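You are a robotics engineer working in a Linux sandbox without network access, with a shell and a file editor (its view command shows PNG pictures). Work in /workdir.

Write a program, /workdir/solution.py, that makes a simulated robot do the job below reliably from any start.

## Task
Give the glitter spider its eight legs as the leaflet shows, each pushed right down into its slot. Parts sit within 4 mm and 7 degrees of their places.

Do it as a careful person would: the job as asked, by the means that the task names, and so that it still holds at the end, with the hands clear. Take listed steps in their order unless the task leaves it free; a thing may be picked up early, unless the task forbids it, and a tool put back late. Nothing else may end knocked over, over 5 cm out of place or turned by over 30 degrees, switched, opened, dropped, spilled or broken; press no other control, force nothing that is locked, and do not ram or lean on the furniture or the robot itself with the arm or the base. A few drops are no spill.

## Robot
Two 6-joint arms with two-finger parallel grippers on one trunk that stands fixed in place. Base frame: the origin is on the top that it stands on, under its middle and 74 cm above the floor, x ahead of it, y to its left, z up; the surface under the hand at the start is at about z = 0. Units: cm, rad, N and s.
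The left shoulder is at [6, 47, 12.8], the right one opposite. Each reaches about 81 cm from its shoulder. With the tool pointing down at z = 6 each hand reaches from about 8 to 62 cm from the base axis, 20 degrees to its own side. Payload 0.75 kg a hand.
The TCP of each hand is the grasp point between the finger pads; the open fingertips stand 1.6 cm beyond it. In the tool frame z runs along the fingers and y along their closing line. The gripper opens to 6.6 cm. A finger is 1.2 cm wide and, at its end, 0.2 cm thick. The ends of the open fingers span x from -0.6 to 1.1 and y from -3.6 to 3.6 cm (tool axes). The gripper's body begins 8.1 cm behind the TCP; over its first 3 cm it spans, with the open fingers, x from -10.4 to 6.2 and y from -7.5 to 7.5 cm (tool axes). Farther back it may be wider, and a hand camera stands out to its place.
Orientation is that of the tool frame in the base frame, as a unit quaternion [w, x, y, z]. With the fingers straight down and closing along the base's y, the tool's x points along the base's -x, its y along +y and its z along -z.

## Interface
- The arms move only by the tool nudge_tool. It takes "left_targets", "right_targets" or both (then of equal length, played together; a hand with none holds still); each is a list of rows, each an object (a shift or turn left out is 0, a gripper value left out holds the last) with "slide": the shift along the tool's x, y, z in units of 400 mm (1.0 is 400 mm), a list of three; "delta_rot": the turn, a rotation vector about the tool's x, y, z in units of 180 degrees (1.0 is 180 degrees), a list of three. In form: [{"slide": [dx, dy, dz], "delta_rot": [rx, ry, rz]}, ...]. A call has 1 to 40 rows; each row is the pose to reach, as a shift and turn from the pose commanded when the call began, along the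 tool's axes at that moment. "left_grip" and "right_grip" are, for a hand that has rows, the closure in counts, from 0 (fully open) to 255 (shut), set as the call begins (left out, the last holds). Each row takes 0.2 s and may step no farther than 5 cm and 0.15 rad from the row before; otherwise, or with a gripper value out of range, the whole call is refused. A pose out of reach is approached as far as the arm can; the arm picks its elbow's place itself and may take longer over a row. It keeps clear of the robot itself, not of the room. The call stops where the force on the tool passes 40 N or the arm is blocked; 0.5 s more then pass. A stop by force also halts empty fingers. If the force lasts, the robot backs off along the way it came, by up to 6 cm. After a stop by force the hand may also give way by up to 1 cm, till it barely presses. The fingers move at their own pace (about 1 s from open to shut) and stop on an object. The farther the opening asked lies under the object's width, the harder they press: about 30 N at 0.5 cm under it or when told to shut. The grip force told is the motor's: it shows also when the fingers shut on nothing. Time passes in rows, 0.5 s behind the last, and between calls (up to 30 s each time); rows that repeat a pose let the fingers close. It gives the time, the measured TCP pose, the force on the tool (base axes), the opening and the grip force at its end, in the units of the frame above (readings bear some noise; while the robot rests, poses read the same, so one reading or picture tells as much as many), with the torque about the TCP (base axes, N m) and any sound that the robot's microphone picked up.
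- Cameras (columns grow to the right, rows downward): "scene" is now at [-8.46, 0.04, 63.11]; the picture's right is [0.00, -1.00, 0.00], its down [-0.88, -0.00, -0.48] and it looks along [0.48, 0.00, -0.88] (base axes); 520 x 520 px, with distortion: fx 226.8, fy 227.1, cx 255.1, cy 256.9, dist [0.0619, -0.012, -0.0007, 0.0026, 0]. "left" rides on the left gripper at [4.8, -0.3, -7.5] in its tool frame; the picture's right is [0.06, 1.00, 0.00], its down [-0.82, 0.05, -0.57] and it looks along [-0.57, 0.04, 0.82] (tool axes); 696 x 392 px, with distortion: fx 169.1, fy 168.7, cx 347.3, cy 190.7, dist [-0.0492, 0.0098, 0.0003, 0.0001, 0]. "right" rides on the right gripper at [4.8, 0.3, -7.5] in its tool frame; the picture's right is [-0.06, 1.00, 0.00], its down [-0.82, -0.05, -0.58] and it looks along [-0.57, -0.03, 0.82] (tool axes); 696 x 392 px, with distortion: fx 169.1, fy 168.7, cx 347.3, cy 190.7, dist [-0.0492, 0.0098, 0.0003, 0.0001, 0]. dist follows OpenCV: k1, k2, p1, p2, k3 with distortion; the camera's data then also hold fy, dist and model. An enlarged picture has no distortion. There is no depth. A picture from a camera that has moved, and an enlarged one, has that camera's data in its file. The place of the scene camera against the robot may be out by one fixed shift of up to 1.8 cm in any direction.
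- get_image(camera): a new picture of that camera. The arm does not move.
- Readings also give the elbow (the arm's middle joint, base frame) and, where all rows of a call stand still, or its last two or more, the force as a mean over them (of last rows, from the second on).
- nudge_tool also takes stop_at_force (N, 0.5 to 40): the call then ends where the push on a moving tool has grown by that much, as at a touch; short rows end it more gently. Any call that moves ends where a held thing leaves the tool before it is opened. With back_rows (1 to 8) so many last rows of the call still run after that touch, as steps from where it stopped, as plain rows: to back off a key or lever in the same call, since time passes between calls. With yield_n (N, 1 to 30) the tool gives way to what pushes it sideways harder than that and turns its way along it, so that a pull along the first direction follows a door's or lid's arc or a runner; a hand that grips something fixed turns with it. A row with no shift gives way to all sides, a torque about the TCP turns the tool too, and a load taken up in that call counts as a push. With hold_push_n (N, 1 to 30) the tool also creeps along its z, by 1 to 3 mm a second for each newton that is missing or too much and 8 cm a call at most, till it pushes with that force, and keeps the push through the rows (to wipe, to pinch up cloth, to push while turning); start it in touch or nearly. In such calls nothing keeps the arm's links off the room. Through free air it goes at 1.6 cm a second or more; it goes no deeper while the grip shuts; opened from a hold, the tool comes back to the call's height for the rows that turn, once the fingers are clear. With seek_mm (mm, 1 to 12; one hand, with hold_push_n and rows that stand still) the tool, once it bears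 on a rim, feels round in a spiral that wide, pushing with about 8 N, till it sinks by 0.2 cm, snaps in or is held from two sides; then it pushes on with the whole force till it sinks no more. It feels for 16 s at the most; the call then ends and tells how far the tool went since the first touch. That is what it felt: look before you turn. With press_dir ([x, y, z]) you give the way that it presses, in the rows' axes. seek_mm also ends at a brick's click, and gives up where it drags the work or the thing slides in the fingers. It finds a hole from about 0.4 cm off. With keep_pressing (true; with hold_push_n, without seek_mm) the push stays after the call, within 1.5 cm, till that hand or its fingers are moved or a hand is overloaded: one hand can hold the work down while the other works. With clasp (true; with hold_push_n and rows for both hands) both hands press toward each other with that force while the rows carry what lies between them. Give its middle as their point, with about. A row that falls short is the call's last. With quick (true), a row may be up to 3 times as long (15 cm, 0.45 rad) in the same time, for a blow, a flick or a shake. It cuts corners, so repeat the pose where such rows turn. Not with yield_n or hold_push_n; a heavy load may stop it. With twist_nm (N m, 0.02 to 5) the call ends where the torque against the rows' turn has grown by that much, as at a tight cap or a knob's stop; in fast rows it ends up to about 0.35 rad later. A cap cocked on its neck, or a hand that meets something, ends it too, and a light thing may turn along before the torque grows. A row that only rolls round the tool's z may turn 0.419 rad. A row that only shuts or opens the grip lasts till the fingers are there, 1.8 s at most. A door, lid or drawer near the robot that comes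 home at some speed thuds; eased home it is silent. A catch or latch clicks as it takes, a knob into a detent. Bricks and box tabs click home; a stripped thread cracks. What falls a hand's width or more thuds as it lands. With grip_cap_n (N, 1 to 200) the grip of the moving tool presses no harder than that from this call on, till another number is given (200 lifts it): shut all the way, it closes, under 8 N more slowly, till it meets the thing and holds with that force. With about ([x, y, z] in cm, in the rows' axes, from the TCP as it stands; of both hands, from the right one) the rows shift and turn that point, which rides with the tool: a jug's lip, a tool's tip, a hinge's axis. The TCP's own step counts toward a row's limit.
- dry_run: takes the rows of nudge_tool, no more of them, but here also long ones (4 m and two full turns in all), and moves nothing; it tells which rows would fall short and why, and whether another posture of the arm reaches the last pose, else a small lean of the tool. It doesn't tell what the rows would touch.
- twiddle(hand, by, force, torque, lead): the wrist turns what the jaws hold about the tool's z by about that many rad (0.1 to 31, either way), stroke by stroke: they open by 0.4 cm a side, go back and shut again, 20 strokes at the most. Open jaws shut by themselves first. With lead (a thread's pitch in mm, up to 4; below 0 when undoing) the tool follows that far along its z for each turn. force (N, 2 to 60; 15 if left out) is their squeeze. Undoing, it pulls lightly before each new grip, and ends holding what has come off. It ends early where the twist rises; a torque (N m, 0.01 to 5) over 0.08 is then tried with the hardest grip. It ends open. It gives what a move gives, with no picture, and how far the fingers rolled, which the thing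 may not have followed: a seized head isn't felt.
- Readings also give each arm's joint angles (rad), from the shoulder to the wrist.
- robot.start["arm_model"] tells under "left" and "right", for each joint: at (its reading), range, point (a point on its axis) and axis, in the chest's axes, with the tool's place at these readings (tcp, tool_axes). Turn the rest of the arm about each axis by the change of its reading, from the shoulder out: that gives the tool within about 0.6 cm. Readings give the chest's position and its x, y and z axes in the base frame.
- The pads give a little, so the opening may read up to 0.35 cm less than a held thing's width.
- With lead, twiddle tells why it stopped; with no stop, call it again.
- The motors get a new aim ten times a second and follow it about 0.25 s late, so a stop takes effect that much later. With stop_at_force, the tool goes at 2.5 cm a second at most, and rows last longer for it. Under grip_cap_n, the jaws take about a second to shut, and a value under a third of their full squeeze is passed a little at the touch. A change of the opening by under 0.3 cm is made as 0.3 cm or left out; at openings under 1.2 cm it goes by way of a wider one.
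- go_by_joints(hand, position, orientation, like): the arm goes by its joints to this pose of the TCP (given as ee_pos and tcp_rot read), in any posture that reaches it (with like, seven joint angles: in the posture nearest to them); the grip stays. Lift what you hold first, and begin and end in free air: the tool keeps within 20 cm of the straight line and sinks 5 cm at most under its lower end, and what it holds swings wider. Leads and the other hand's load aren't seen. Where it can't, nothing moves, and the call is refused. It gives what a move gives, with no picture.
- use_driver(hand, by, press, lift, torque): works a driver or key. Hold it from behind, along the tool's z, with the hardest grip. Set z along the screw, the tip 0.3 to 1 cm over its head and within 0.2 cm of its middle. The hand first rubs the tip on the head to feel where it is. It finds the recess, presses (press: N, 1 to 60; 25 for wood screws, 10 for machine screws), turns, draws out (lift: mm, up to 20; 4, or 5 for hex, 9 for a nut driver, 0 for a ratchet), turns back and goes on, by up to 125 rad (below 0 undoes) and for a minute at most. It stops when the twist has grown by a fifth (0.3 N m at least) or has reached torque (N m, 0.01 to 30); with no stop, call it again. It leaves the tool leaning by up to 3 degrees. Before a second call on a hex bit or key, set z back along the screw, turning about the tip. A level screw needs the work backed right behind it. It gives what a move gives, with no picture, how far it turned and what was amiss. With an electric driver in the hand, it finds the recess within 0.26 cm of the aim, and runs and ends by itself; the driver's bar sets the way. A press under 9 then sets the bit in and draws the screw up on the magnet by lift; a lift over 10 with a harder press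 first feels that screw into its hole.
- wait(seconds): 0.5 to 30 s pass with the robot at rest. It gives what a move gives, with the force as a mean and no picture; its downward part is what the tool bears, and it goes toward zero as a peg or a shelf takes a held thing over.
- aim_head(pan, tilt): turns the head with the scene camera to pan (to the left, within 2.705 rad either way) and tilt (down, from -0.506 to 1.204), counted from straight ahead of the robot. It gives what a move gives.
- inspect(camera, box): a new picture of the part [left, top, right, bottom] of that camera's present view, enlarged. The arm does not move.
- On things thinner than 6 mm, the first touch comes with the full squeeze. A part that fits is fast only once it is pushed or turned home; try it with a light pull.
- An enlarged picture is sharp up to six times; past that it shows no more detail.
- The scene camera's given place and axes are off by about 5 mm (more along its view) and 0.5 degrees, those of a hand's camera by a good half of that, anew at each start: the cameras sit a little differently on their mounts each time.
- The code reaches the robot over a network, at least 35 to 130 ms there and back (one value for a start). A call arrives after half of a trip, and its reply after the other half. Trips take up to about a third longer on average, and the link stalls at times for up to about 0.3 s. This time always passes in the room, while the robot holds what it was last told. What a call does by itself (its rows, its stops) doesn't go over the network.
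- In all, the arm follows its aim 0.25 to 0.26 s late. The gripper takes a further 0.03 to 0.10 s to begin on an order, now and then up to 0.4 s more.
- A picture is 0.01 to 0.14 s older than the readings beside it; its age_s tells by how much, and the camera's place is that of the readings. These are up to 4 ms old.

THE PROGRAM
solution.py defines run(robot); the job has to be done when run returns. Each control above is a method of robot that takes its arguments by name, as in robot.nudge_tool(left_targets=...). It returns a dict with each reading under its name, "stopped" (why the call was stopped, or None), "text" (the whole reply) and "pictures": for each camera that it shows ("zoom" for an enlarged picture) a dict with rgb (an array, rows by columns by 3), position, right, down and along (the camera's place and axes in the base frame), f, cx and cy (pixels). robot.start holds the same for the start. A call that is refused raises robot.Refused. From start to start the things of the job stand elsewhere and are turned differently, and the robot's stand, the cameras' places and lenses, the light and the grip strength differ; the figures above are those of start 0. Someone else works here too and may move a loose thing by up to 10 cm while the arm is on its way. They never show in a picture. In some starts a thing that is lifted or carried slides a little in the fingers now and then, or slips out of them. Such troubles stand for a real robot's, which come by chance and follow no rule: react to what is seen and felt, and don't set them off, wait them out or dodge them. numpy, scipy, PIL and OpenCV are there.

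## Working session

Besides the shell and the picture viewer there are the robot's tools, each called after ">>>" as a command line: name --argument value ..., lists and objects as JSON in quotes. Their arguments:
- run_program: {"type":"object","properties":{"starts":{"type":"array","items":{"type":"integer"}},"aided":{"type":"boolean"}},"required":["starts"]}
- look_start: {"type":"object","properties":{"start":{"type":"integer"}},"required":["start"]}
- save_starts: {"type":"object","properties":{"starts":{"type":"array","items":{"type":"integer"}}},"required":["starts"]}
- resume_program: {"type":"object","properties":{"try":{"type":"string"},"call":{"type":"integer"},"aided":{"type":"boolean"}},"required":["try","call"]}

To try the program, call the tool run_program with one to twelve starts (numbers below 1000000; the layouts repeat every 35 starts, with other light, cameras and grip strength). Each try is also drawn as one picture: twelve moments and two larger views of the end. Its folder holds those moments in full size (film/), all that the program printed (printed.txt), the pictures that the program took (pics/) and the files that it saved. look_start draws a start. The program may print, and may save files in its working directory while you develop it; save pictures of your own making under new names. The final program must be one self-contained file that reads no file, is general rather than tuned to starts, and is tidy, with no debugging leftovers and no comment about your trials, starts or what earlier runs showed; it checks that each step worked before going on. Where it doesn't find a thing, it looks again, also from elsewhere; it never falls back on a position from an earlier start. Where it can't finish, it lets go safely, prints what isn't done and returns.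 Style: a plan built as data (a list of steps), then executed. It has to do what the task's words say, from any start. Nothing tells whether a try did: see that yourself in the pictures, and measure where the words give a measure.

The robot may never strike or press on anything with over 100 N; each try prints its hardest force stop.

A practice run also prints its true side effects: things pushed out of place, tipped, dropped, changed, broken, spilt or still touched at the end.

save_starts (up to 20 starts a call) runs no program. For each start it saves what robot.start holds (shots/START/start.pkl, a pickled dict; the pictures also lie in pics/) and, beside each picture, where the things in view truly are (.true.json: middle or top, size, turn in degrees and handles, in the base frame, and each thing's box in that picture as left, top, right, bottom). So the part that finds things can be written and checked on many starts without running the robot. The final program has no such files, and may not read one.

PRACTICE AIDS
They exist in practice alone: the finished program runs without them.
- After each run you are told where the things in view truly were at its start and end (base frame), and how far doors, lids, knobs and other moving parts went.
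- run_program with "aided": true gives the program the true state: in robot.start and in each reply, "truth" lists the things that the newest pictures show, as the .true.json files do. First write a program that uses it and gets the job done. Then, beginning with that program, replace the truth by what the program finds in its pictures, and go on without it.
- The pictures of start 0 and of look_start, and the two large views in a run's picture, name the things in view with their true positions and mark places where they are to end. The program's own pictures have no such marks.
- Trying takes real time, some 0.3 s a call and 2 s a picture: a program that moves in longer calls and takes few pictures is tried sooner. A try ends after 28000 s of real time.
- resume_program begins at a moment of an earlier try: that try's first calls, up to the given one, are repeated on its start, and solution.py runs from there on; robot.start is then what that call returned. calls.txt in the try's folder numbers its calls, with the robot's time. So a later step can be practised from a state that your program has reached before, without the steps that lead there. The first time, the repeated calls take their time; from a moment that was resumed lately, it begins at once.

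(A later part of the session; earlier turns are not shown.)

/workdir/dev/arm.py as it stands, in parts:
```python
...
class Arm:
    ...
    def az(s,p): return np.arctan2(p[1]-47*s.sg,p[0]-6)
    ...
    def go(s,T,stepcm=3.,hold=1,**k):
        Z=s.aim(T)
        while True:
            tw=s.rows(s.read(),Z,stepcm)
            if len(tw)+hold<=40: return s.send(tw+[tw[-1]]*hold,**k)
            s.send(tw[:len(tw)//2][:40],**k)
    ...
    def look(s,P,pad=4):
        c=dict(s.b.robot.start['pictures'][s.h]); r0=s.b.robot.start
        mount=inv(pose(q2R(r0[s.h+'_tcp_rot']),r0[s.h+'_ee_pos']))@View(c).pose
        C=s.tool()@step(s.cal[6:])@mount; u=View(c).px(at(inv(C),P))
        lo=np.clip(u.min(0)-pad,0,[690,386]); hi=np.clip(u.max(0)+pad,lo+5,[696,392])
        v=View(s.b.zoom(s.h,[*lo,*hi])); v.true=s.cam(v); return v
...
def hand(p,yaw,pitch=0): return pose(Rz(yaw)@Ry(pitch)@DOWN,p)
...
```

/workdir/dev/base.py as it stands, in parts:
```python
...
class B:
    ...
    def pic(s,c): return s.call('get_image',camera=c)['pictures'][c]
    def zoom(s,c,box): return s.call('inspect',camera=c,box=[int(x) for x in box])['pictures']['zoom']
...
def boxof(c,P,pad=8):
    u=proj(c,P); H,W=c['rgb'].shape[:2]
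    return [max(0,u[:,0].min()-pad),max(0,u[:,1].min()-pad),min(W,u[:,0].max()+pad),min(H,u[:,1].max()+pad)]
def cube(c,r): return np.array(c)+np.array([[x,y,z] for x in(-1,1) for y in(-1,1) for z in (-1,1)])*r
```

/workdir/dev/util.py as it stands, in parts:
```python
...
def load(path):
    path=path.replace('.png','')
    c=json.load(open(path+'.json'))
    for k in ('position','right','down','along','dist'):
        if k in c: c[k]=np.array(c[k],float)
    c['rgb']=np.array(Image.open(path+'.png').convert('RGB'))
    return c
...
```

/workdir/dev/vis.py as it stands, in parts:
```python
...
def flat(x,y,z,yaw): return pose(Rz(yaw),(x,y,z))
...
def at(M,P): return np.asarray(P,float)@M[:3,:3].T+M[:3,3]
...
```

```bash
cd /workdir; cat dev/base.py dev/vis.py dev/kin.py
```

```text
import numpy as np, pickle, json
from scipy.spatial.transform import Rotation as Rot
def q2R(q): return Rot.from_quat([q[1],q[2],q[3],q[0]]).as_matrix()
def Rz(a): return Rot.from_rotvec([0,0,a]).as_matrix()
def Ry(a): return Rot.from_rotvec([0,a,0]).as_matrix()
def Rx(a): return Rot.from_rotvec([a,0,0]).as_matrix()
DOWN=np.diag([-1.,1,-1])
D=np.pi/180
class B:
    def __init__(s,robot):
        s.robot=robot; s.r=robot.start; s.log=open('log.jsonl','w'); s.n=0
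    def call(s,name,**k):
        r=getattr(s.robot,name)(**k); s.n+=1
        s.last=r
        if 'left_ee_pos' in r: s.r=r
        s.log.write(json.dumps({'n':s.n,'name':name,'args':{a:(b[-1] if 'targets' in a else b) for a,b in k.items()},'r':{a:b for a,b in r.items() if a not in('pictures',)}},default=lambda o:np.asarray(o).tolist())+'\n'); s.log.flush()
        return r
    def pose(s,h): return np.array(s.r[h+'_ee_pos']),q2R(s.r[h+'_tcp_rot'])
    def move(s,h,p,R=None,step=3,turn=0.13,hold=1,grip=None,**k):
        p0,R0=s.pose(h)
        if R is None: R=R0
        d=R0.T@(np.array(p,float)-p0); w=Rot.from_matrix(R0.T@R).as_rotvec()
        n=int(max(1,np.ceil(np.linalg.norm(d)/step),np.ceil(np.linalg.norm(w)/turn)))
        rows=[{'slide':list(d*min(1,(i+1)/n)/40),'delta_rot':list(w*min(1,(i+1)/n)/np.pi)} for i in range(n+hold)]
        k[h+'_targets']=rows
        if grip is not None: k[h+'_grip']=grip
        return s.call('nudge_tool',**k)
    def rel(s,h,d=(0,0,0),w=(0,0,0),n=1,hold=1,grip=None,**k):
        p0,R0=s.pose(h); d=R0.T@np.array(d,float); w=R0.T@np.array(w,float)
        k[h+'_targets']=[{'slide':list(d*min(1,(i+1)/n)/40),'delta_rot':list(w*min(1,(i+1)/n)/np.pi)} for i in range(n+hold)]
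        if grip is not None: k[h+'_grip']=grip
        return s.call('nudge_tool',**k)
    def pic(s,c): return s.call('get_image',camera=c)['pictures'][c]
    def zoom(s,c,box): return s.call('inspect',camera=c,box=[int(x) for x in box])['pictures']['zoom']
def proj(c,P):
    Rc=np.array([c['right'],c['down'],c['along']]); X=(np.atleast_2d(P)-c['position'])@Rc.T
    x,y=X[:,0]/X[:,2],X[:,1]/X[:,2]
    if 'dist' in c:
        k1,k2,p1,p2,k3=c['dist']; r2=x*x+y*y; g=1+k1*r2+k2*r2*r2+k3*r2**3
        x,y=x*g+2*p1*x*y+p2*(r2+2*x*x),y*g+p1*(r2+2*y*y)+2*p2*x*y
    return np.stack([c['f']*x+c['cx'],c.get('fy',c['f'])*y+c['cy']],1)
def boxof(c,P,pad=8):
    u=proj(c,P); H,W=c['rgb'].shape[:2]
    return [max(0,u[:,0].min()-pad),max(0,u[:,1].min()-pad),min(W,u[:,0].max()+pad),min(H,u[:,1].max()+pad)]
def cube(c,r): return np.array(c)+np.array([[x,y,z] for x in(-1,1) for y in(-1,1) for z in (-1,1)])*r
import cv2
def pose(R=np.eye(3),p=(0,0,0)):
    M=np.eye(4); M[:3,:3]=R; M[:3,3]=p; return M
def flat(x,y,z,yaw): return pose(Rz(yaw),(x,y,z))
def inv(M): return pose(M[:3,:3].T,-M[:3,:3].T@M[:3,3])
def at(M,P): return np.asarray(P,float)@M[:3,:3].T+M[:3,3]
def step(v): return pose(Rot.from_rotvec(v[3:]).as_matrix(),v[:3])
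def twist(M): return np.r_[M[:3,3],Rot.from_matrix(M[:3,:3]).as_rotvec()]
def heading(M): return np.arctan2(M[1,0],M[0,0])
class View:
    def __init__(s,c):
        s.rgb=np.asarray(c['rgb'],np.float32); s.h,s.w=s.rgb.shape[:2]
        s.f=np.array([c['f'],c.get('fy',c['f'])]); s.c=np.array([c['cx'],c['cy']])
        s.dist=np.asarray(c['dist'],float) if c.get('dist') is not None else np.zeros(5)
        R=np.array([c['right'],c['down'],c['along']],float).T; u,_,v=np.linalg.svd(R)
        s.pose=pose(u@v,c['position'])
    def px(s,X):
        z=np.maximum(X[...,2],1e-3); x,y=X[...,0]/z,X[...,1]/z
        k1,k2,p1,p2,k3=s.dist; r2=np.minimum(x*x+y*y,8); g=1+r2*(k1+r2*(k2+r2*k3))
        return np.stack([x*g+2*p1*x*y+p2*(r2+2*x*x),y*g+p1*(r2+2*y*y)+2*p2*x*y],-1)*s.f+s.c
    def inside(s,u,m=0): return (u[...,0]>=m)&(u[...,1]>=m)&(u[...,0]<=s.w-1-m)&(u[...,1]<=s.h-1-m)
def sample(img,u):
    u=u.astype(np.float32); return cv2.remap(img,u[...,0],u[...,1],cv2.INTER_LINEAR,borderMode=cv2.BORDER_REPLICATE)
SLOT_R,SLOT_L,SLOT_W,DISC_R,TOP=3.03,1.70,.90,4.7,3.0
ANG=np.radians([40,73,107,140,-40,-73,-107,-140])
def slot_edges(ids):
    P=[];T=[];O=[]
    c=np.array([[-1,-1,0],[1,-1,0],[1,1,0],[-1,1,0]])*[SLOT_L/2,SLOT_W/2,0]+[SLOT_R,0,0]
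    for k in ids:
        q=c@Rz(ANG[k]).T
        for i in range(4):
            a,b=q[i],q[(i+1)%4]; t=(b-a)/np.linalg.norm(b-a)
            for f in np.linspace(.12,.88,10 if i%2==0 else 6): P.append(a+f*(b-a)); T.append(t); O.append(np.cross([0,0,1],t))
    for a in np.radians(np.r_[32:150:3,212:330:3]): u=np.array([np.cos(a),np.sin(a),0]); P.append(u*DISC_R); T.append(np.cross([0,0,1],u)); O.append(u)
    return np.array(P),np.array(T),np.array(O)
def fit_top(v,M,ids=range(8),reach=(8,5,3,2.5,2.5),sig=(3,3,3,.15,.15,.15),legs=()):
    P,T,O=slot_edges(ids)
    for ML,V in legs:
        E=inv(ML); keep=~(hidden(V,E[:3,3],at(E@M,P+.08*O))|hidden(V,E[:3,3],at(E@M,P-.12*O))); P,T,O=P[keep],T[keep],O[keep]
    pass; g=v.rgb.mean(2); M0=M.copy(); W=np.diag(1/np.array(sig)**2)
    for L in reach:
        X=at(M,P); u=v.px(X); t=v.px(at(M,P+.01*T))-u; t/=np.linalg.norm(t,axis=1)[:,None]
        n=np.c_[-t[:,1],t[:,0]]; n*=np.sign((n*(v.px(at(M,P+.01*O))-u)).sum(1))[:,None]
        s=np.arange(-L-1,L+1.01,.25); pr=sample(g,u[:,None]+s[None,:,None]*n[:,None])
        d=pr[:,:-4]-pr[:,4:]; s=s[2:-2]; k=d.argmax(1); top=d.max(1)
        w=np.maximum(d-.3*top[:,None],0)*(np.abs(s[None]-s[k][:,None])<1.6)+1e-9
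        off=(w*s).sum(1)/w.sum(1); ok=(top>8)&v.inside(u,L+2); q=u+off[:,None]*n
        for it in range(4):
            u=v.px(at(M,P)); r=((q-u)*n).sum(1)
            J=np.stack([((v.px(at(M@step(e*1e-4),P))-u)*n).sum(1)/1e-4 for e in np.eye(6)],1)
            w=ok/(1+(r/(L/(3+2*it)))**2)/.5**2
            M=M@step(np.linalg.solve(J.T@(J*w[:,None])+W,J.T@(w*r)-W@twist(inv(M0)@M)))
    return M,int((ok&(np.abs(r)<.7)).sum()),float(np.median(np.abs(r[ok]))) if ok.any() else 9
def rectify(v,M,half,res):
    a=np.arange(-half,half+res/2,res); x,y=np.meshgrid(a,a); X=at(M,np.stack([x,y,0*x],-1)); u=v.px(X)
    return sample(v.rgb,u),v.inside(u)&(X[...,2]>1)
def seek_top(v,M,span=4,turns=range(-12,13,3),scales=(.9,.95,1,1.05,1.1),res=.1):
    im,ok=rectify(v,M,span+5,res); g=im.mean(2); 
    close=cv2.morphologyEx(g,cv2.MORPH_CLOSE,cv2.getStructuringElement(cv2.MORPH_ELLIPSE,(15,15)))
    dark=(np.clip((close-g)/(close+20)*2,0,1)*ok).astype(np.float32)
    best=(-1,)
    for sc in scales:
      for a in turns:
        t=np.zeros((101,101),np.float32); cv2.circle(t,(50,50),int(DISC_R*sc/res*.95),-.3,-1)
        for k in range(8):
            q=(np.array([[-1,-1,0],[1,-1,0],[1,1,0],[-1,1,0]])*[SLOT_L/2,SLOT_W/2,0]+[SLOT_R,0,0])@Rz(ANG[k]+a*D).T
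            cv2.fillPoly(t,[np.int32((q[:,:2]*sc/res+50)*16)],1,cv2.LINE_8,4)
        s=cv2.matchTemplate(dark,t,cv2.TM_CCORR)/(t>0).sum()**.75/(8*SLOT_L*SLOT_W/res**2)**.25; _,m,_,l=cv2.minMaxLoc(s)
        if m>best[0]: best=(m,a,sc,np.array(l)*res-span)
    m,a,sc,l=best; N=M@flat(l[0],l[1],0,a*D); N[:3,3]/=sc
    return N,m
def fk(model,q):
    M=np.eye(4)
    for i in (0,1,3,4,5,6):
        a=np.array(model['axis'][i]); p=np.array(model['point'][i]); R=Rot.from_rotvec(a/np.linalg.norm(a)*(q[i]-model['at'][i])).as_matrix()
        M=M@pose(R,p-R@p)
    u,_,v=np.linalg.svd(np.array(model['tool_axes']).T)
    return pose(p=(0,0,12.79))@M@pose(u@v,model['tcp'])
```

```bash
cd /workdir; cat dev/arm.py dev/leg.py dev/e5.py
```

```text
from scipy.optimize import least_squares
def wrap(a): return (a+np.pi)%(2*np.pi)-np.pi
class Arm:
    def __init__(s,b,h):
        s.b=b; s.h=h; s.sg=1 if h=='left' else -1; s.model=b.robot.start['arm_model'][h]; s.cal=np.zeros(12); s.obs=[]
    def read(s): return pose(q2R(s.b.r[s.h+'_tcp_rot']),s.b.r[s.h+'_ee_pos'])
    def q(s): return np.array(s.b.r[s.h+'_joint angles'])
    def err(s,q,cal=None):
        cal=s.cal if cal is None else cal
        return inv(fk(s.model,q))@fk(s.model,q+np.insert(cal[:6],2,0))
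    def tool(s): return s.read()@s.err(s.q())
    def cam(s,v): return s.tool()@step(s.cal[6:])@inv(s.read())@v.pose
    def az(s,p): return np.arctan2(p[1]-47*s.sg,p[0]-6)
    def ik(s,T):
        az=s.az(T[:3,3]); q=np.array([-s.sg*az,.2,0,1.2,0,1.7,s.sg*wrap(np.arctan2(-T[1,0],-T[0,0])-az)]); j=[0,1,3,4,5,6]
        for i in range(12):
            F=fk(s.model,q); e=twist(inv(F)@T)*[1,1,1,20,20,20]
            if np.abs(e).max()<1e-3: break
            J=np.stack([twist(inv(F)@fk(s.model,q+np.eye(7)[k]*1e-5))*[1,1,1,20,20,20]/1e-5 for k in j],1)
            d=np.linalg.solve(J.T@J+np.eye(6)*.01,J.T@e); q[j]+=d*min(1,.5/np.abs(d).max())
        return q
    def aim(s,T): return T@inv(s.err(s.ik(T)-np.insert(s.cal[:6],2,0)))
    def rows(s,A,Z,stepcm=3.,turn=.13):
        def split(T):
            yaw=np.arctan2(-T[1,0],-T[0,0]); return wrap(yaw-s.az(T[:3,3])),Rot.from_matrix((Rz(yaw)@DOWN).T@T[:3,:3]).as_rotvec()
        (a,ta),(z,tz)=split(A),split(Z)
        if abs(abs(a)-np.pi)<.3: a=abs(a)*np.sign(s.q()[6]*s.sg)
        n=int(max(1,np.ceil(np.linalg.norm(Z[:3,3]-A[:3,3])/stepcm),np.ceil((abs(z-a+wrap(s.az(Z[:3,3])-s.az(A[:3,3])))+np.linalg.norm(tz-ta))/turn*1.1)))
        out=[]
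        for f in np.arange(1,n+1)/n:
            p=A[:3,3]*(1-f)+Z[:3,3]*f
            out.append(twist(inv(A)@pose(Rz(s.az(p)+a+(z-a)*f)@DOWN@Rot.from_rotvec(ta+(tz-ta)*f).as_matrix(),p)))
        return out
    def send(s,tw,grip=None,**k):
        k[s.h+'_targets']=[{'slide':list(t[:3]/40),'delta_rot':list(t[3:]/np.pi)} for t in tw]
        if grip is not None: k[s.h+'_grip']=grip
        return s.b.call('nudge_tool',**k)
    def go(s,T,stepcm=3.,hold=1,**k):
        Z=s.aim(T)
        while True:
            tw=s.rows(s.read(),Z,stepcm)
            if len(tw)+hold<=40: return s.send(tw+[tw[-1]]*hold,**k)
            s.send(tw[:len(tw)//2][:40],**k)
    def settle(s,T,tol=.05,n=6,verbose=False):
        for i in range(n):
            e=twist(inv(s.tool())@T)
            if verbose: print('   settle',np.round(e*[10,10,10,57.3,57.3,57.3],2))
            if np.abs(e[:3]).max()<tol and np.abs(e[3:]).max()<.008: break
            s.go(T)
    def grip(s,w,**k): return s.send([np.zeros(6)],grip=int(round(255*(1-w/6.6))),**k)
    def look(s,P,pad=4):
        c=dict(s.b.robot.start['pictures'][s.h]); r0=s.b.robot.start
        mount=inv(pose(q2R(r0[s.h+'_tcp_rot']),r0[s.h+'_ee_pos']))@View(c).pose
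        C=s.tool()@step(s.cal[6:])@mount; u=View(c).px(at(inv(C),P))
        lo=np.clip(u.min(0)-pad,0,[690,386]); hi=np.clip(u.max(0)+pad,lo+5,[696,392])
        v=View(s.b.zoom(s.h,[*lo,*hi])); v.true=s.cam(v); return v
    def calibrate(s,MB):
        def res(v):
            r=[twist(inv(MB@flat(v[12],v[13],0,v[14]))@T@s.err(q,v)@step(v[6:12])@K)/[.06,.06,.06,.004,.004,.003] for T,q,K in s.obs]
            return np.r_[np.concatenate(r),v/np.r_[.012,.012,.012,.04,.04,.05,[.2]*3,[.004]*3,1,1,.012]]
        r=least_squares(res,np.r_[s.cal,0,0,0]); s.cal=r.x[:12]; return MB@flat(r.x[12],r.x[13],0,r.x[14])
def hand(p,yaw,pitch=0): return pose(Rz(yaw)@Ry(pitch)@DOWN,p)
def calib(a,MB):
    T=MB[:3,3]; az=a.az(T); M1=MB
    for rel in (0,80,150,-70):
        yaw=az+rel*D*a.sg; a.go(hand(T+[np.cos(yaw)*2,np.sin(yaw)*2,13],yaw),hold=2,grip=200)
        v=a.look(cube(T,np.array([5,5,0.])))
        M,m=seek_top(v,inv(v.true)@M1); M,n,e=fit_top(v,M,reach=(12,8,5,3,2.5,2.5))
        a.obs.append((a.read(),a.q(),inv(a.read())@v.pose@M)); M1=a.calibrate(MB)
    print(a.h,np.round(a.cal[:6]/D,2),np.round(a.cal[6:9],2),np.round(twist(inv(MB)@M1),2))
THICK=.8
def tint(rgb,kind):
    r,g,b=rgb[...,0],rgb[...,1],rgb[...,2]
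    if kind=='long': return np.clip(((b-g)/(b+g+12)-.10)/.12,0,1)*np.clip(((r-g)/(r+g+12))/.06,0,1)
    return np.clip(((r-g)/(r+g+12)-.24)/.08,0,1)
def hidden(V,eye,P):
    """True where the prism with profile V lies between the eye and the points P (leg frame)."""
    d=P-eye; dy=np.where(np.abs(d[:,1])<1e-9,1e-9,d[:,1]); h=THICK/2-.01
    a,b=(-h-eye[1])/dy,(h-eye[1])/dy; lo=np.maximum(np.minimum(a,b),0); hi=np.minimum(np.maximum(a,b),1-.06/np.linalg.norm(d,axis=1))
    e=np.roll(V,-1,0)-V; w=V-eye[[0,2]]; den=d[:,[0]]*e[:,1]-d[:,[2]]*e[:,0]; den=np.where(np.abs(den)<1e-12,1e-12,den)
    t=(w[:,0]*e[:,1]-w[:,1]*e[:,0])/den; s=(w[:,0]*d[:,[2]]-w[:,1]*d[:,[0]])/den; cross=(s>=0)&(s<1)
    return (lo<hi)&((cross&(t>lo[:,None])&(t<hi[:,None])).any(1)|((cross&(t>hi[:,None])).sum(1)%2==1))
def leg_edges(V,eye,gap=.25):
    """rows: i, j, fraction, y, along-thickness flag, outline flag"""
    n=len(V); e=np.roll(V,-1,0)-V; N=np.c_[e[:,1],-e[:,0]]; ln=np.linalg.norm(e,axis=1); N=N/ln[:,None]
    face=((eye[[0,2]]-V)*N).sum(1)>0; rows=[]
    for i in range(n):
        for y in (-THICK/2,THICK/2):
            side=eye[1]*np.sign(y)>THICK/2
            if side!=face[i] and ln[i]>.3:
                m=max(1,int(ln[i]/(gap/2 if np.abs(V[[i,(i+1)%n]]).max()<2.1 else gap))); rows+=[(i,(i+1)%n,f,y,0,1) for f in (np.arange(m)+.5)/m*(1-.16/ln[i])+.08/ln[i]]
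        if face[i]!=face[i-1] or (face[i] and N[i]@N[i-1]<.6): rows+=[(i,i,0,y,1,face[i]!=face[i-1]) for y in np.linspace(-.26,.26,7)]
    return np.array(rows,float),N
def leg_points(V,rows):
    i,j=rows[:,0].astype(int),rows[:,1].astype(int); p=V[i]+(V[j]-V[i])*rows[:,[2]]
    return np.c_[p[:,0],rows[:,3],p[:,1]]
def leg_measure(v,M,V,kind,L,tab):
    eye=inv(M)[:3,3]; rows,N=leg_edges(V,eye); P=leg_points(V,rows); u=v.px(at(M,P))
    keep=~hidden(V,eye,P)&v.inside(u,L+3)&(at(M,P)[:,2]>2)&(bool(tab)|(P[:,2]>.03)|(P[:,0]>3)); rows,P,u=rows[keep],P[keep],u[keep]
    if not len(P): return rows,u,u,np.zeros(0,bool)
    i=rows[:,0].astype(int); c=rows[:,4]>0
    T=np.where(c[:,None],[0,1,0],np.c_[-N[i,1],0*i,N[i,0]]); O=np.where(c[:,None],N[i]+N[i-1],N[i]); O=np.c_[O[:,0],np.sign(P[:,1])*~c,O[:,1]]
    t=v.px(at(M,P+.01*T))-u; t/=np.linalg.norm(t,axis=1)[:,None]+1e-12
    n=np.c_[-t[:,1],t[:,0]]; n*=np.where((n*(v.px(at(M,P+.01*O))-u)).sum(1)<0,-1,1)[:,None]
    s=np.arange(-L-2.5,L+2.51,.25); pr=sum(sample(v.rgb,(u+k*t)[:,None]+s[None,:,None]*n[:,None]) for k in (-1,0,1))/3
    d=np.linalg.norm(pr[:,12:-8]-pr[:,8:-12],axis=2); m=tint(pr,kind); a,b=m[:,:-20],m[:,20:]; s=s[10:-10]
    root=P[:,0]<3; seam=root&(np.abs(P[:,2])<.03); low=root&(P[:,2]<-.03); body=(rows[:,5]>0)&~seam&~low
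    gate=np.where(body[:,None],a*(1-b),np.where(seam[:,None],np.abs(a-b),np.where(low[:,None],(1-a)*(1-b),a*b)))
    sc=d*gate*np.exp(-(s/L)**2*.7); k=sc.argmax(1); r=np.arange(len(k)); top=d[r,k]
    w=np.maximum(d-.4*top[:,None],0)*(np.abs(s[None]-s[k][:,None])<1.4)+1e-9; off=(w*s).sum(1)/w.sum(1)
    ok=(gate[r,k]>.4)&(top>np.where(body,6,5))&(body|seam|(L<5))
    return rows,u+off[:,None]*n,n,ok
def fit_leg(views,M,V,kind,reach=(12,8,5,3,2.5),sig=(2,2,2,.15,.15,.15),tab=False):
    M0=M.copy(); W=np.diag(1/np.array(sig)**2)
    for L in reach:
        ms=[leg_measure(v,M,V,kind,L,tab) for v in views]; Ps=[leg_points(V,m[0]) for m in ms]; ok=np.concatenate([m[3] for m in ms])
        res=lambda M:np.concatenate([((q-v.px(at(M,P)))*n).sum(1) for v,P,(_,q,n,_) in zip(views,Ps,ms)])
        for it in range(4):
            r=res(M); J=np.stack([(r-res(M@step(e*1e-4)))/1e-4 for e in np.eye(6)],1)
            w=ok/(1+(r/(L/(2+1.5*it)))**2)/.7**2
            M=M@step(np.linalg.solve(J.T@(J*w[:,None])+W,J.T@(w*r)-W@twist(inv(M0)@M)))
    return M,int((ok&(np.abs(r)<1)).sum()),len(r),float(np.median(np.abs(r[ok]))) if ok.any() else 9
def outline(v,M,V,shrink=1):
    m=np.zeros((v.h//shrink,v.w//shrink),np.uint8); A,B=[v.px(at(M,np.c_[V[:,0],np.full(len(V),y),V[:,1]])) for y in (-THICK/2,THICK/2)]
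    for q in [A,B]+[np.array([A[i-1],A[i],B[i],B[i-1]]) for i in range(len(V))]:
        cv2.fillPoly(m,[np.int32(np.clip((q+.5)/shrink-.5,-3000,3000)*8)],1,cv2.LINE_8,3)
    return m
def seek_leg(v,M,V,kind,span=.15,turns=(-6,-3,0,3,6)):
    k=2; V=V[V[:,1]>=0] if False else np.c_[V[:,0],np.where(V[:,0]<2,np.maximum(V[:,1],0),V[:,1])]
    t=cv2.resize(tint(v.rgb,kind),(v.w//k,v.h//k),interpolation=cv2.INTER_AREA); pad=int(span*v.f[0]/k); t=np.pad(t,pad); best=(-9,)
    for a in turns:
        N=M@step(np.r_[2,0,3,0,0,0])@flat(0,0,0,a*D)@step(np.r_[-2,0,-3,0,0,0]); m=outline(v,N,V,k)
        if m.sum()<20: continue
        w=np.float32(m-.7*(cv2.dilate(m,np.ones((9,9),np.uint8))-m))
        s=cv2.matchTemplate(t,w,cv2.TM_CCORR)/m.sum(); _,sc,_,l=cv2.minMaxLoc(s)
        if sc>best[0]:
            X=at(N,[2,0,3]); N=N.copy(); N[:2,3]+=(np.array(l)-pad)*k/v.f*X[2]; best=(sc,N)
    return best[1],best[0]

ROOT=[(-.98,.9),(-.98,0),(-.8,0),(-.8,-1.8),(-.7,-2),(.7,-2),(.8,-1.8),(.8,0),(1.2,0),(1.2,.9)]
PROFILE={'long':np.array(ROOT+[(.96,.9),(2.04,4.39),(4.94,6.75),(8.29,3.28),(10.82,-2.72),(11.1,-2.96),(11.5,-2.85),(11.55,-2.45),(9.31,3.89),(5.51,8.41),(5.17,8.6),(4.78,8.59),(4.40,8.32),(.76,5.22),(-.7,.9)]),
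'short':np.array(ROOT+[(.99,.9),(1.84,3.13),(3.95,4.59),(6.50,2.24),(8.45,-2.75),(8.72,-2.97),(9.1,-2.9),(9.17,-2.46),(7.56,2.86),(4.55,6.2),(4.18,6.39),(3.75,6.34),(3.41,6.09),(.61,4.05),(-.7,.9)])}
U=np.array([10,10,10,57.3,57.3,57.3])
np.set_printoptions(precision=1,suppress=True,linewidth=170)
def seat(k): return flat(0,0,0,ANG[k])@flat(SLOT_R,0,0,0)
def run(robot):
    b=B(robot); tr=robot.start['truth']
    def body():
        b.pic('scene'); bd=[t for t in b.last['truth'] if 'body' in t['name']][0]
        a=(bd['yaw']-90)*D; return flat(*(np.array(bd['centre'][:2])+2.15*np.array([np.cos(a),np.sin(a)])),TOP,a)
    L,R=Arm(b,'left'),Arm(b,'right')
    park=lambda a:a.go(hand([26,34*a.sg,26],0))
    park(R); park(L); MB=body(); calib(L,MB); park(L); calib(R,MB)
    def see(A,MB,ids=range(8),legs=(),seek=True,sig=(3,3,3,.1,.1,.1)):
        v=A.look(at(MB,cube([0,0,0],np.array([4.7,4.7,0.]))),0); E=inv(v.true); M=E@MB; m=0
        if seek: M,m=seek_top(v,M,scales=(1,))
        M,n,e=fit_top(v,M,ids,reach=(12,8,5,3,2.5,2.5) if seek else (8,5,3,2.5),legs=[(E@a,V) for a,V in legs],sig=sig); print('  see',round(m,2),n,round(e,2),twist(inv(MB)@v.true@M)*U); return v.true@M
    # drag
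    yaw=heading(MB)+np.pi; GH=inv(MB)@hand(at(MB,[6.35,0,-.3]),yaw)
    R.go(pose(p=[0,0,9])@MB@GH,grip=0); MB=see(R,MB); R.go(pose(p=[0,0,3])@MB@GH); R.go(MB@GH,stepcm=1); R.settle(MB@GH,.15,2); r=R.grip(0); print('head width',r['right_width'])
    MB2=flat(27,3,TOP,180*D); R.go(pose(p=[0,0,.4])@MB@GH); r=R.go(pose(p=[0,0,.4])@MB2@GH,stepcm=1); print(r['stopped'],r['right_width']); R.go(MB2@GH); R.grip(6.6); R.go(pose(p=[0,0,10])@MB2@GH); MB=see(R,MB2); R.go(pose(p=[0,0,20])@MB2@GH); park(R)
    legs=[t for t in tr if 'leg' in t['name']]; done=[]; GR=hand([.5,0,2.3],0)
    for A,leg,k in ((R,legs[0],3),(L,legs[6],7),(R,legs[1],2),(L,legs[4],6)):
        kind=leg['name'].split()[0]; V=PROFILE[kind]
        yaw=leg['yaw']*D; u=np.array([np.cos(yaw),np.sin(yaw),0]); ML=flat(*(np.r_[leg['centre'][:2],4.2]-u*(leg['size'][0]/2-.98)),yaw)
        A.go(pose(p=[0,0,14])@ML@GR,grip=150)
        for z,y in ((9,2),(4,0),(1,0)):
            A.go(pose(p=[0,0,z])@ML@pose(p=[0,y,0])@GR); v=A.look(at(ML,np.c_[V[:,0],0*V[:,0],V[:,1]]),15); M=inv(v.true)@ML; sc=0
            if z>8: M,sc=seek_leg(v,M,V,kind)
            M,n,N,e=fit_leg([v],M,V,kind,sig=(1,1,1,.05,.02,.05)); print(' leg',round(sc,2),n,N,round(e,2),twist(inv(ML)@v.true@M)*U); ML=v.true@M
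        A.go(ML@GR); A.settle(ML@GR,.1,3); print(' at',twist(inv(ML@GR)@A.tool())*U); A.grip(0); G=A.tool(); H=inv(G)@ML
        A.go(pose(p=[0,0,3])@G,stepcm=.5); A.go(pose(p=[0,0,15])@G)
        A.go(pose(p=[0,0,15])@MB@seat(k)@inv(H))
        vs=[A.look(at(A.tool()@H,cube([0,0,-.5],np.array([1.2,1,1.6])))),A.look(at(A.tool()@H,np.c_[V[:,0],0*V[:,0],V[:,1]]),10)]
        M,n,N,e=fit_leg(vs,inv(vs[0].true)@A.tool()@H,V,kind,tab=True,reach=(16,10,6,4,3,2.5),sig=(.5,.5,.5,.05,.05,.05)); H2=inv(A.tool())@vs[0].true@M; print(' inhand',n,N,round(e,2),twist(inv(H)@H2)*U); H=H2
        free=[i for i in range(8) if i not in [d[0] for d in done]]
        for z in (7,3.5,2.5):
            G=MB@seat(k)@pose(p=[0,0,z])@inv(H); A.go(G); A.settle(G,.1,2)
            MB=see(A,MB,free,[(A.tool()@H,V)]+[(MB@seat(i),W) for i,W in done],seek=z>6,sig=(1,1,1,.05,.05,.05) if z>6 else (.2,.2,.2,.01,.01,.01))
        off=lambda:twist(inv(MB@seat(k))@A.tool()@H)*U
        for i in range(4):
            print(' hover',off())
            if np.abs(off()[:2]).max()<.6: break
            A.go(MB@seat(k)@pose(p=[0,0,2.5])@inv(H))
        for z in (2.1,1.7,1.2,.6,0,-.4,-.8):
            r=A.go(MB@seat(k)@pose(p=[0,0,z])@inv(H),stepcm=.25,stop_at_force=15,hold=2); print(' z',z,off(),r[A.h+'_wrist_force'],r['stopped'],r['text'][r['text'].find('sound'):][:80] if 'sound' in r['text'] else '')
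            if r['stopped']: break
        A.look(at(MB@seat(k),cube([0,0,.3],np.array([2,2,1.5]))))
        r=A.send([np.zeros(6)]*8,hold_push_n=20); print(' push',off(),r[A.h+'_wrist_force'],r['stopped'],r['text'][-200:])
        A.look(at(MB@seat(k),cube([0,0,.3],np.array([2,2,1.5]))))
        A.grip(1.8); G=A.tool(); A.go(pose(p=[0,0,3])@G,stepcm=1); A.go(pose(p=[0,0,8])@G); done.append((k,V))
        MB=see(A,MB,[i for i in free if i!=k],[(MB@seat(i),W) for i,W in done]); A.go(pose(p=[0,0,16])@G); park(A)
```

```bash
cd /workdir; cat dev/util.py dev/draw.py dev/mont.py; ls runs runs/* | head -120; cat shots/0/pics/*scene*.true.json | head -120
```

```text
import numpy as np, json, cv2, glob
from PIL import Image
def load(path):
    path=path.replace('.png','')
    c=json.load(open(path+'.json'))
    for k in ('position','right','down','along','dist'):
        if k in c: c[k]=np.array(c[k],float)
    c['rgb']=np.array(Image.open(path+'.png').convert('RGB'))
    return c
def backproj(c,uv,z):
    uv=np.atleast_2d(uv).astype(float)
    x=(uv[:,0]-c['cx'])/c['f']; y=(uv[:,1]-c['cy'])/c.get('fy',c['f'])
    d=x[:,None]*c['right']+y[:,None]*c['down']+c['along']
    return c['position']+d*((z-c['position'][2])/d[:,2])[:,None]
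def draw_leg(v,M,V,kind,L=3,tab=False,s=2,gain=1.5,im=None):
    if im is None: im=cv2.resize(np.clip(v.rgb*gain,0,255).astype(np.uint8),None,fx=s,fy=s,interpolation=cv2.INTER_CUBIC)
    rows,q,n,ok=leg_measure(v,M,V,kind,L,tab)
    if len(rows):
      u=v.px(at(M,leg_points(V,rows)))
      for a,b,o in zip(u,q,ok):
        good=o and np.linalg.norm(a-b)<1
        cv2.circle(im,tuple(np.int32((a+.5)*s-.5)),1,(0,255,0) if good else (255,255,0) if o else (255,0,0),-1)
    return im
def tile(ims,out,cols=2):
    h=max(i.shape[0] for i in ims); w=max(i.shape[1] for i in ims); M=np.zeros((h*((len(ims)+cols-1)//cols),w*cols,3),np.uint8)
    for k,i in enumerate(ims): M[k//cols*h:k//cols*h+i.shape[0],k%cols*w:k%cols*w+i.shape[1]]=i
    Image.fromarray(M).save(out)
import sys
from PIL import Image
def mont(files,out,cols=2,scale=1):
    ims=[Image.open(f).convert('RGB') for f in files]
    ims=[i.resize((int(i.width*scale),int(i.height*scale)),Image.LANCZOS) for i in ims]
    w=max(i.width for i in ims);h=max(i.height for i in ims)
    rows=(len(ims)+cols-1)//cols
    M=Image.new('RGB',(w*cols,h*rows))
    for k,i in enumerate(ims): M.paste(i,(k%cols*w,k//cols*h))
    M.save(out)
if __name__=='__main__':
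    mont(sys.argv[4:],sys.argv[1],int(sys.argv[2]),float(sys.argv[3]))
runs:
002_start1
004_start0
005_start0
006_start0
006_start13
007_start0
008_start13
009_start0

runs/002_start1:
pics

runs/004_start0:
calls.txt
film
film.png
pics
printed.txt
solution.py

runs/005_start0:
calls.txt
film
film.png
log.jsonl
pics
printed.txt
solution.py

runs/006_start0:
calls.txt
film
film.png
kin.pkl
log.jsonl
pics
printed.txt
solution.py

runs/006_start13:
calls.txt
film
film.png
kin.pkl
log.jsonl
pics
printed.txt
solution.py

runs/007_start0:
calls.txt
film
film.png
log.jsonl
pics
printed.txt
solution.py

runs/008_start13:
calls.txt
film
film.png
hys.pkl
log.jsonl
pics
printed.txt
solution.py

runs/009_start0:
calls.txt
film
film.png
log.jsonl
pics
printed.txt
solution.py
{"time_s": 0.0, "things": [{"name": "spider body", "centre": [22.3, -2.4, 3.4], "size": [9.4, 21.7, 6.8], "yaw": -117.0, "tilt": 0, "foot_top_z": [0.0, 6.8], "box": [241, 226, 288, 293]}, {"name": "long spider leg", "centre": [20.2, -28.4, 7.0], "size": [12.6, 0.8, 11.5], "yaw": -79.0, "tilt": 0, "foot_top_z": [1.2, 12.8], "box": [335, 247, 379, 269]}, {"name": "short spider leg", "centre": [25.8, -26.0, 5.9], "size": [10.2, 0.8, 9.3], "yaw": -79.0, "tilt": 1, "foot_top_z": [1.2, 10.6], "box": [328, 233, 361, 250]}, {"name": "long spider leg", "centre": [31.9, -26.0, 7.0], "size": [12.6, 0.8, 11.5], "yaw": -79.0, "tilt": 0, "foot_top_z": [1.2, 12.8], "box": [320, 209, 361, 234]}, {"name": "short spider leg", "centre": [37.6, -23.7, 5.9], "size": [10.2, 0.8, 9.3], "yaw": -79.0, "tilt": 1, "foot_top_z": [1.2, 10.6], "box": [314, 198, 345, 217]}, {"name": "short spider leg", "centre": [20.9, 29.9, 5.9], "size": [10.2, 0.8, 9.3], "yaw": 91.0, "tilt": 1, "foot_top_z": [1.2, 10.6], "box": [130, 247, 167, 266]}, {"name":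 "short spider leg", "centre": [26.9, 30.0, 5.9], "size": [10.2, 0.8, 9.3], "yaw": 91.0, "tilt": 1, "foot_top_z": [1.2, 10.6], "box": [135, 228, 170, 248]}, {"name": "long spider leg", "centre": [32.9, 31.3, 7.0], "size": [12.6, 0.8, 11.5], "yaw": 91.0, "tilt": 0, "foot_top_z": [1.2, 12.8], "box": [133, 205, 174, 232]}, {"name": "long spider leg", "centre": [38.9, 31.3, 7.0], "size": [12.6, 0.8, 11.5], "yaw": 91.0, "tilt": 0, "foot_top_z": [1.2, 12.8], "box": [137, 188, 177, 217]}, {"name": "spider parts board", "centre": [29.8, 31.1, 2.1], "size": [16.9, 24.9, 4.2], "yaw": -89.0, "tilt": 0, "foot_top_z": [0.0, 4.2], "box": [115, 202, 188, 278]}, {"name": "spider fittings board", "centre": [28.9, -26.6, 2.1], "size": [16.9, 24.9, 4.2], "yaw": -79.0, "tilt": 0, "foot_top_z": [0.0, 4.2], "box": [302, 207, 387, 286]}, {"name": "spider leaflet", "centre": [56.5, -3.6, 13.3], "size": [42.0, 19.3, 26.5], "yaw": -93.0, "tilt": 0, "foot_top_z": [0.0, 26.5], "box": [193, 86, 346, 202]}]}
```

View /workdir/start0/pics/000_scene.png

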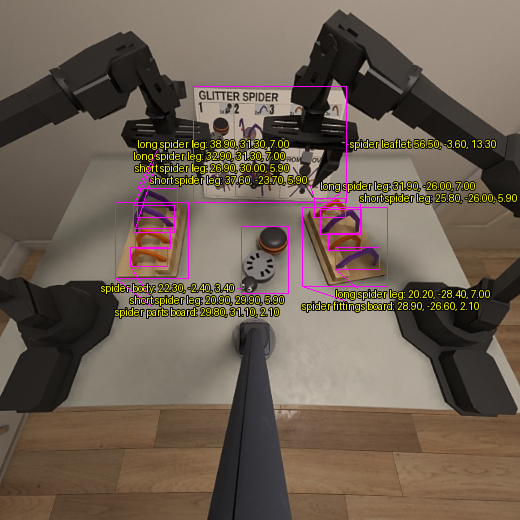

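```bash
cd /workdir; python3 - <<'E'
import json,glob,numpy as np
from PIL import Image
for f in sorted(glob.glob('runs/005_start0/pics/*.png'))[:12]:
    c=json.load(open(f.replace('.png','.json'))); print(f[-16:],Image.open(f).size,round(c['f']),c.get('age_s'))
D=np.pi/180
for s in range(35):
    th=json.load(open(glob.glob(f'shots/{s}/pics/*scene*.true.json')[0]))['things']
    b=[t for t in th if 'body' in t['name']][0]; a=(b['yaw']-90)*D; u=np.array([np.cos(a),np.sin(a)]); T=np.array(b['centre'][:2])+2.15*u; H=T+6.35*u
    lf=[t for t in th if 'leaflet' in t['name']][0]
    G=np.stack(np.meshgrid(np.arange(15,40,.5),np.arange(-12,12,.5)),-1).reshape(-1,2)
    def rect(P,t):
        y=t['yaw']*D; q=(P-t['centre'][:2])@np.array([[np.cos(y),-np.sin(y)],[np.sin(y),np.cos(y)]]); return np.linalg.norm(np.maximum(np.abs(q)-np.array(t['size'][:2])/2,0),axis=-1)
    def marg(P):
        m=[rect(P,t)-14.7 for t in th if 'board' in t['name']]+[rect(P,lf)-14.7,np.linalg.norm(P,axis=-1)-20.7]+[59-3.9-np.linalg.norm(P-[6,y],axis=-1) for y in (47,-47)]
        return np.array(m)
    M=marg(G); k=M.min(0).argmax()
    print(s,'T',T.round(0),'dir',round(((a/D+180)%360)-180),'H',H.round(0),'hreach',round(min(np.linalg.norm(H-[6,y]) for y in (47,-47)),1),'hpole',round(np.linalg.norm(H),1),'hleaf',rect(H,lf).round(1),'now',marg(T).min().round(1),'best',G[k],M[:,k].round(1))
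E
```

```text
ics/000_left.png (696, 392) 169 0.104
cs/000_right.png (696, 392) 169 0.101
cs/000_scene.png (520, 520) 227 0.126
cs/003_right.png (696, 392) 169 0.11
ics/004_zoom.png (696, 390) 616 0.123
cs/007_right.png (696, 392) 169 0.122
ics/008_zoom.png (696, 390) 474 0.111
cs/010_right.png (696, 392) 169 0.131
ics/011_zoom.png (696, 390) 388 0.12
cs/014_right.png (696, 392) 169 0.109
ics/015_zoom.png (696, 390) 737 0.122
cs/017_right.png (696, 392) 169 0.118
0 T [20. -1.] dir 153 H [15.  1.] hreach 46.4 hpole 14.8 hleaf 32.3 now -0.3 best [25.   0.5] [7.4 4.2 7.3 4.3 4.9 3.9]
1 T [38.  5.] dir 111 H [36. 11.] hreach 46.6 hpole 37.6 hleaf 14.4 now -6.3 best [22.  4.] [ 3.6  1.9 13.8  1.7  9.2  1.6]
2 T [31. -4.] dir -97 H [ 30. -10.] hreach 43.9 hpole 31.5 hleaf 21.5 now -1.4 best [26.  -0.5] [ 3.4  3.6 10.   5.3  3.6  4.5]
3 T [ 29. -10.] dir -43 H [ 34. -15.] hreach 42.6 hpole 36.9 hleaf 11.7 now -6.9 best [21.5 -5. ] [ 6.5  0.8  9.7  1.4  0.8 10.3]
4 T [23. -4.] dir -154 H [17. -7.] hreach 41.8 hpole 18.3 hleaf 27.6 now -1.8 best [25.  1.] [6.  3.4 5.1 4.3 5.3 3.5]
5 T [34. -8.] dir -14 H [ 40. -10.] hreach 50.8 hpole 41.5 hleaf 12.3 now -6.7 best [24. -2.] [10.   2.8 13.6  3.4  2.9  6.6]
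6 T [24.  3.] dir 13 H [30.  5.] hreach 48.6 hpole 30.6 hleaf 15.9 now 1.6 best [24.   1.5] [3.7 3.6 7.3 3.3 6.2 3.4]
7 T [41. -9.] dir 89 H [41. -2.] hreach 56.8 hpole 40.9 hleaf 11.9 now -10.4 best [23. -3.] [ 2.1  8.6 15.   2.5  2.3  7.9]
8 T [35.  7.] dir 66 H [38. 12.] hreach 47.0 hpole 39.7 hleaf 8.9 now -5.9 best [25.5  1.5] [3.4 2.9 5.8 4.8 5.6 2.8]
9 T [13. -4.] dir -104 H [ 11. -10.] hreach 37.1 hpole 15.1 hleaf 29.9 now -7.4 best [24.5  0. ] [2.8 2.4 2.4 3.8 4.6 4.6]
10 T [33. -6.] dir 5 H [39. -6.] hreach 52.9 hpole 39.3 hleaf 7.2 now -4.3 best [25.  0.] [10.9  6.1  6.2  4.3  4.4  4.4]
11 T [21.  0.] dir -148 H [15. -3.] hreach 44.8 hpole 15.7 hleaf 30.6 now 0.1 best [24.  2.] [4.3 2.8 7.7 3.4 6.6 2.9]
12 T [24.  3.] dir 171 H [18.  4.] hreach 44.4 hpole 18.2 hleaf 33.5 now 0.4 best [25.  -0.5] [ 4.1  4.5 11.4  4.3  3.9  4.9]
13 T [26. -2.] dir -109 H [24. -8.] hreach 42.9 hpole 25.6 hleaf 28.7 now -1.4 best [23.5  2. ] [ 4.3  2.9 14.5  2.9  6.8  3.1]
14 T [39. -8.] dir 31 H [44. -5.] hreach 57.0 hpole 44.5 hleaf 6.9 now -9.0 best [20.5 -5.5] [11.2  0.8 15.9  0.5  0.6 11.1]
15 T [39. -1.] dir -60 H [42. -7.] hreach 54.0 hpole 42.7 hleaf 9.6 now -3.4 best [25.   0.5] [ 4.1  6.  12.1  4.3  4.9  3.9]
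16 T [40. -5.] dir -23 H [46. -7.] hreach 56.3 hpole 46.5 hleaf 6.3 now -6.9 best [25.  0.] [ 6.1 11.3 12.6  4.3  4.4  4.4]
17 T [20. -3.] dir -48 H [25. -8.] hreach 43.3 hpole 25.9 hleaf 17.4 now -0.0 best [24.  -1.5] [5.1 5.  3.5 3.3 3.4 6.2]
18 T [29. -8.] dir -172 H [23. -8.] hreach 42.0 hpole 24.2 hleaf 23.6 now -4.1 best [20. -6.] [ 0.3  3.6 11.6  0.2  0.3 11.8]
19 T [32. -6.] dir -47 H [ 36. -11.] hreach 47.5 hpole 38.0 hleaf 15.6 now -4.0 best [24. -2.] [ 3.8  3.2 13.1  3.4  2.9  6.6]
20 T [35. -4.] dir -52 H [39. -9.] hreach 50.8 hpole 40.2 hleaf 7.1 now -3.6 best [25.  0.] [8.2 5.  6.9 4.3 4.4 4.4]
21 T [25. 12.] dir 93 H [25. 18.] hreach 34.3 hpole 30.8 hleaf 26.6 now -6.9 best [24.5  0.5] [12.1  3.8 12.2  3.8  5.1  4.1]
22 T [34. -3.] dir 140 H [30.  1.] hreach 51.9 hpole 29.6 hleaf 21.9 now -2.7 best [22.5 -3.5] [ 3.5  1.9 14.3  2.1  2.   8.6]
23 T [24. -8.] dir -146 H [ 19. -12.] hreach 37.5 hpole 22.0 hleaf 23.1 now -2.8 best [24.  -1.5] [5.8 6.4 3.4 3.3 3.4 6.2]
24 T [17.  0.] dir -84 H [18. -6.] hreach 42.7 hpole 18.6 hleaf 24.0 now -3.8 best [23.5  2. ] [2.7 5.7 3.1 2.9 6.8 3.1]
25 T [ 38. -13.] dir -95 H [ 37. -19.] hreach 41.9 hpole 42.0 hleaf 14.2 now -12.8 best [21. -5.] [ 1.   4.4 15.1  0.9  1.  10.5]
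26 T [24. -7.] dir -94 H [ 24. -13.] hreach 38.2 hpole 27.1 hleaf 27.6 now -1.7 best [21. -5.] [ 7.8  0.6 15.7  0.9  1.  10.5]
27 T [32. -6.] dir -125 H [ 28. -11.] hreach 42.3 hpole 30.3 hleaf 17.9 now -3.7 best [24.  -1.5] [3.7 8.9 7.2 3.3 3.4 6.2]
28 T [27. -5.] dir -46 H [ 31. -10.] hreach 45.0 hpole 32.9 hleaf 10.6 now -1.2 best [23. -3.] [2.2 2.2 4.4 2.5 2.3 7.9]
29 T [39. -1.] dir 68 H [41.  4.] hreach 55.1 hpole 41.3 hleaf 11.5 now -3.3 best [25.  0.] [10.1  4.9 12.8  4.3  4.4  4.4]
30 T [19.  4.] dir 165 H [12.  6.] hreach 41.4 hpole 13.9 hleaf 29.3 now -1.6 best [24.   1.5] [4.7 5.2 3.  3.3 6.2 3.4]
31 T [20.  1.] dir 73 H [22.  7.] hreach 42.8 hpole 23.2 hleaf 25.8 now -0.5 best [24.  2.] [2.8 7.1 9.2 3.4 6.6 2.9]
32 T [21. -0.] dir -153 H [15. -3.] hreach 44.8 hpole 15.6 hleaf 26.8 now 0.2 best [24.  -1.5] [3.7 4.1 3.3 3.3 3.4 6.2]
33 T [26.  2.] dir -5 H [32.  2.] hreach 52.1 hpole 32.0 hleaf 15.0 now 1.9 best [24.5  1. ] [7.  3.6 7.8 3.8 5.5 3.7]
34 T [37. -6.] dir -38 H [ 42. -10.] hreach 51.5 hpole 43.4 hleaf 7.6 now -6.8 best [22.5 -3.5] [ 2.4  6.9 12.5  2.1  2.   8.6]
```

```bash
cd /workdir
cat > dev/e6.py <<'E'
def run(robot):
    b=B(robot); tr=robot.start['truth']
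    L,R=Arm(b,'left'),Arm(b,'right')
    for a in (L,R): a.go(hand([24,36*a.sg,27],a.az([24,36*a.sg])))
    robot.aim_head(pan=0,tilt=1.0)
    c=b.pic('scene')
    for y in (-33,0,33):
        b.zoom('scene',boxof(c,cube([27,y,5],np.array([24,22,5])),0))
    lf=[t for t in tr if 'leaflet' in t['name']][0]
    b.zoom('scene',lf['box'] if 0 else boxof(c,cube(lf['centre'],np.array([9,22,13])),0))
    for t in tr:
        if 'body' in t['name'] or 'board' in t['name']: b.zoom('scene',boxof(c,cube(t['centre'],np.array([13,13,3])),0))
    legs=[t for t in tr if 'leg' in t['name']]
    for A,leg in ((R,legs[1]),(L,legs[6])):
        yaw=leg['yaw']*D; u=np.array([np.cos(yaw),np.sin(yaw),0]); ML=flat(*(np.r_[leg['centre'][:2],4.2]-u*(leg['size'][0]/2-.98)),yaw)
        A.go(ML@hand([1,0,12.5],0)); A.look(at(ML,cube([4,0,2],np.array([8,9,5]))))
E
cat dev/base.py dev/vis.py dev/kin.py dev/arm.py dev/leg.py dev/e6.py > solution.py
```

```text
(no output)
```

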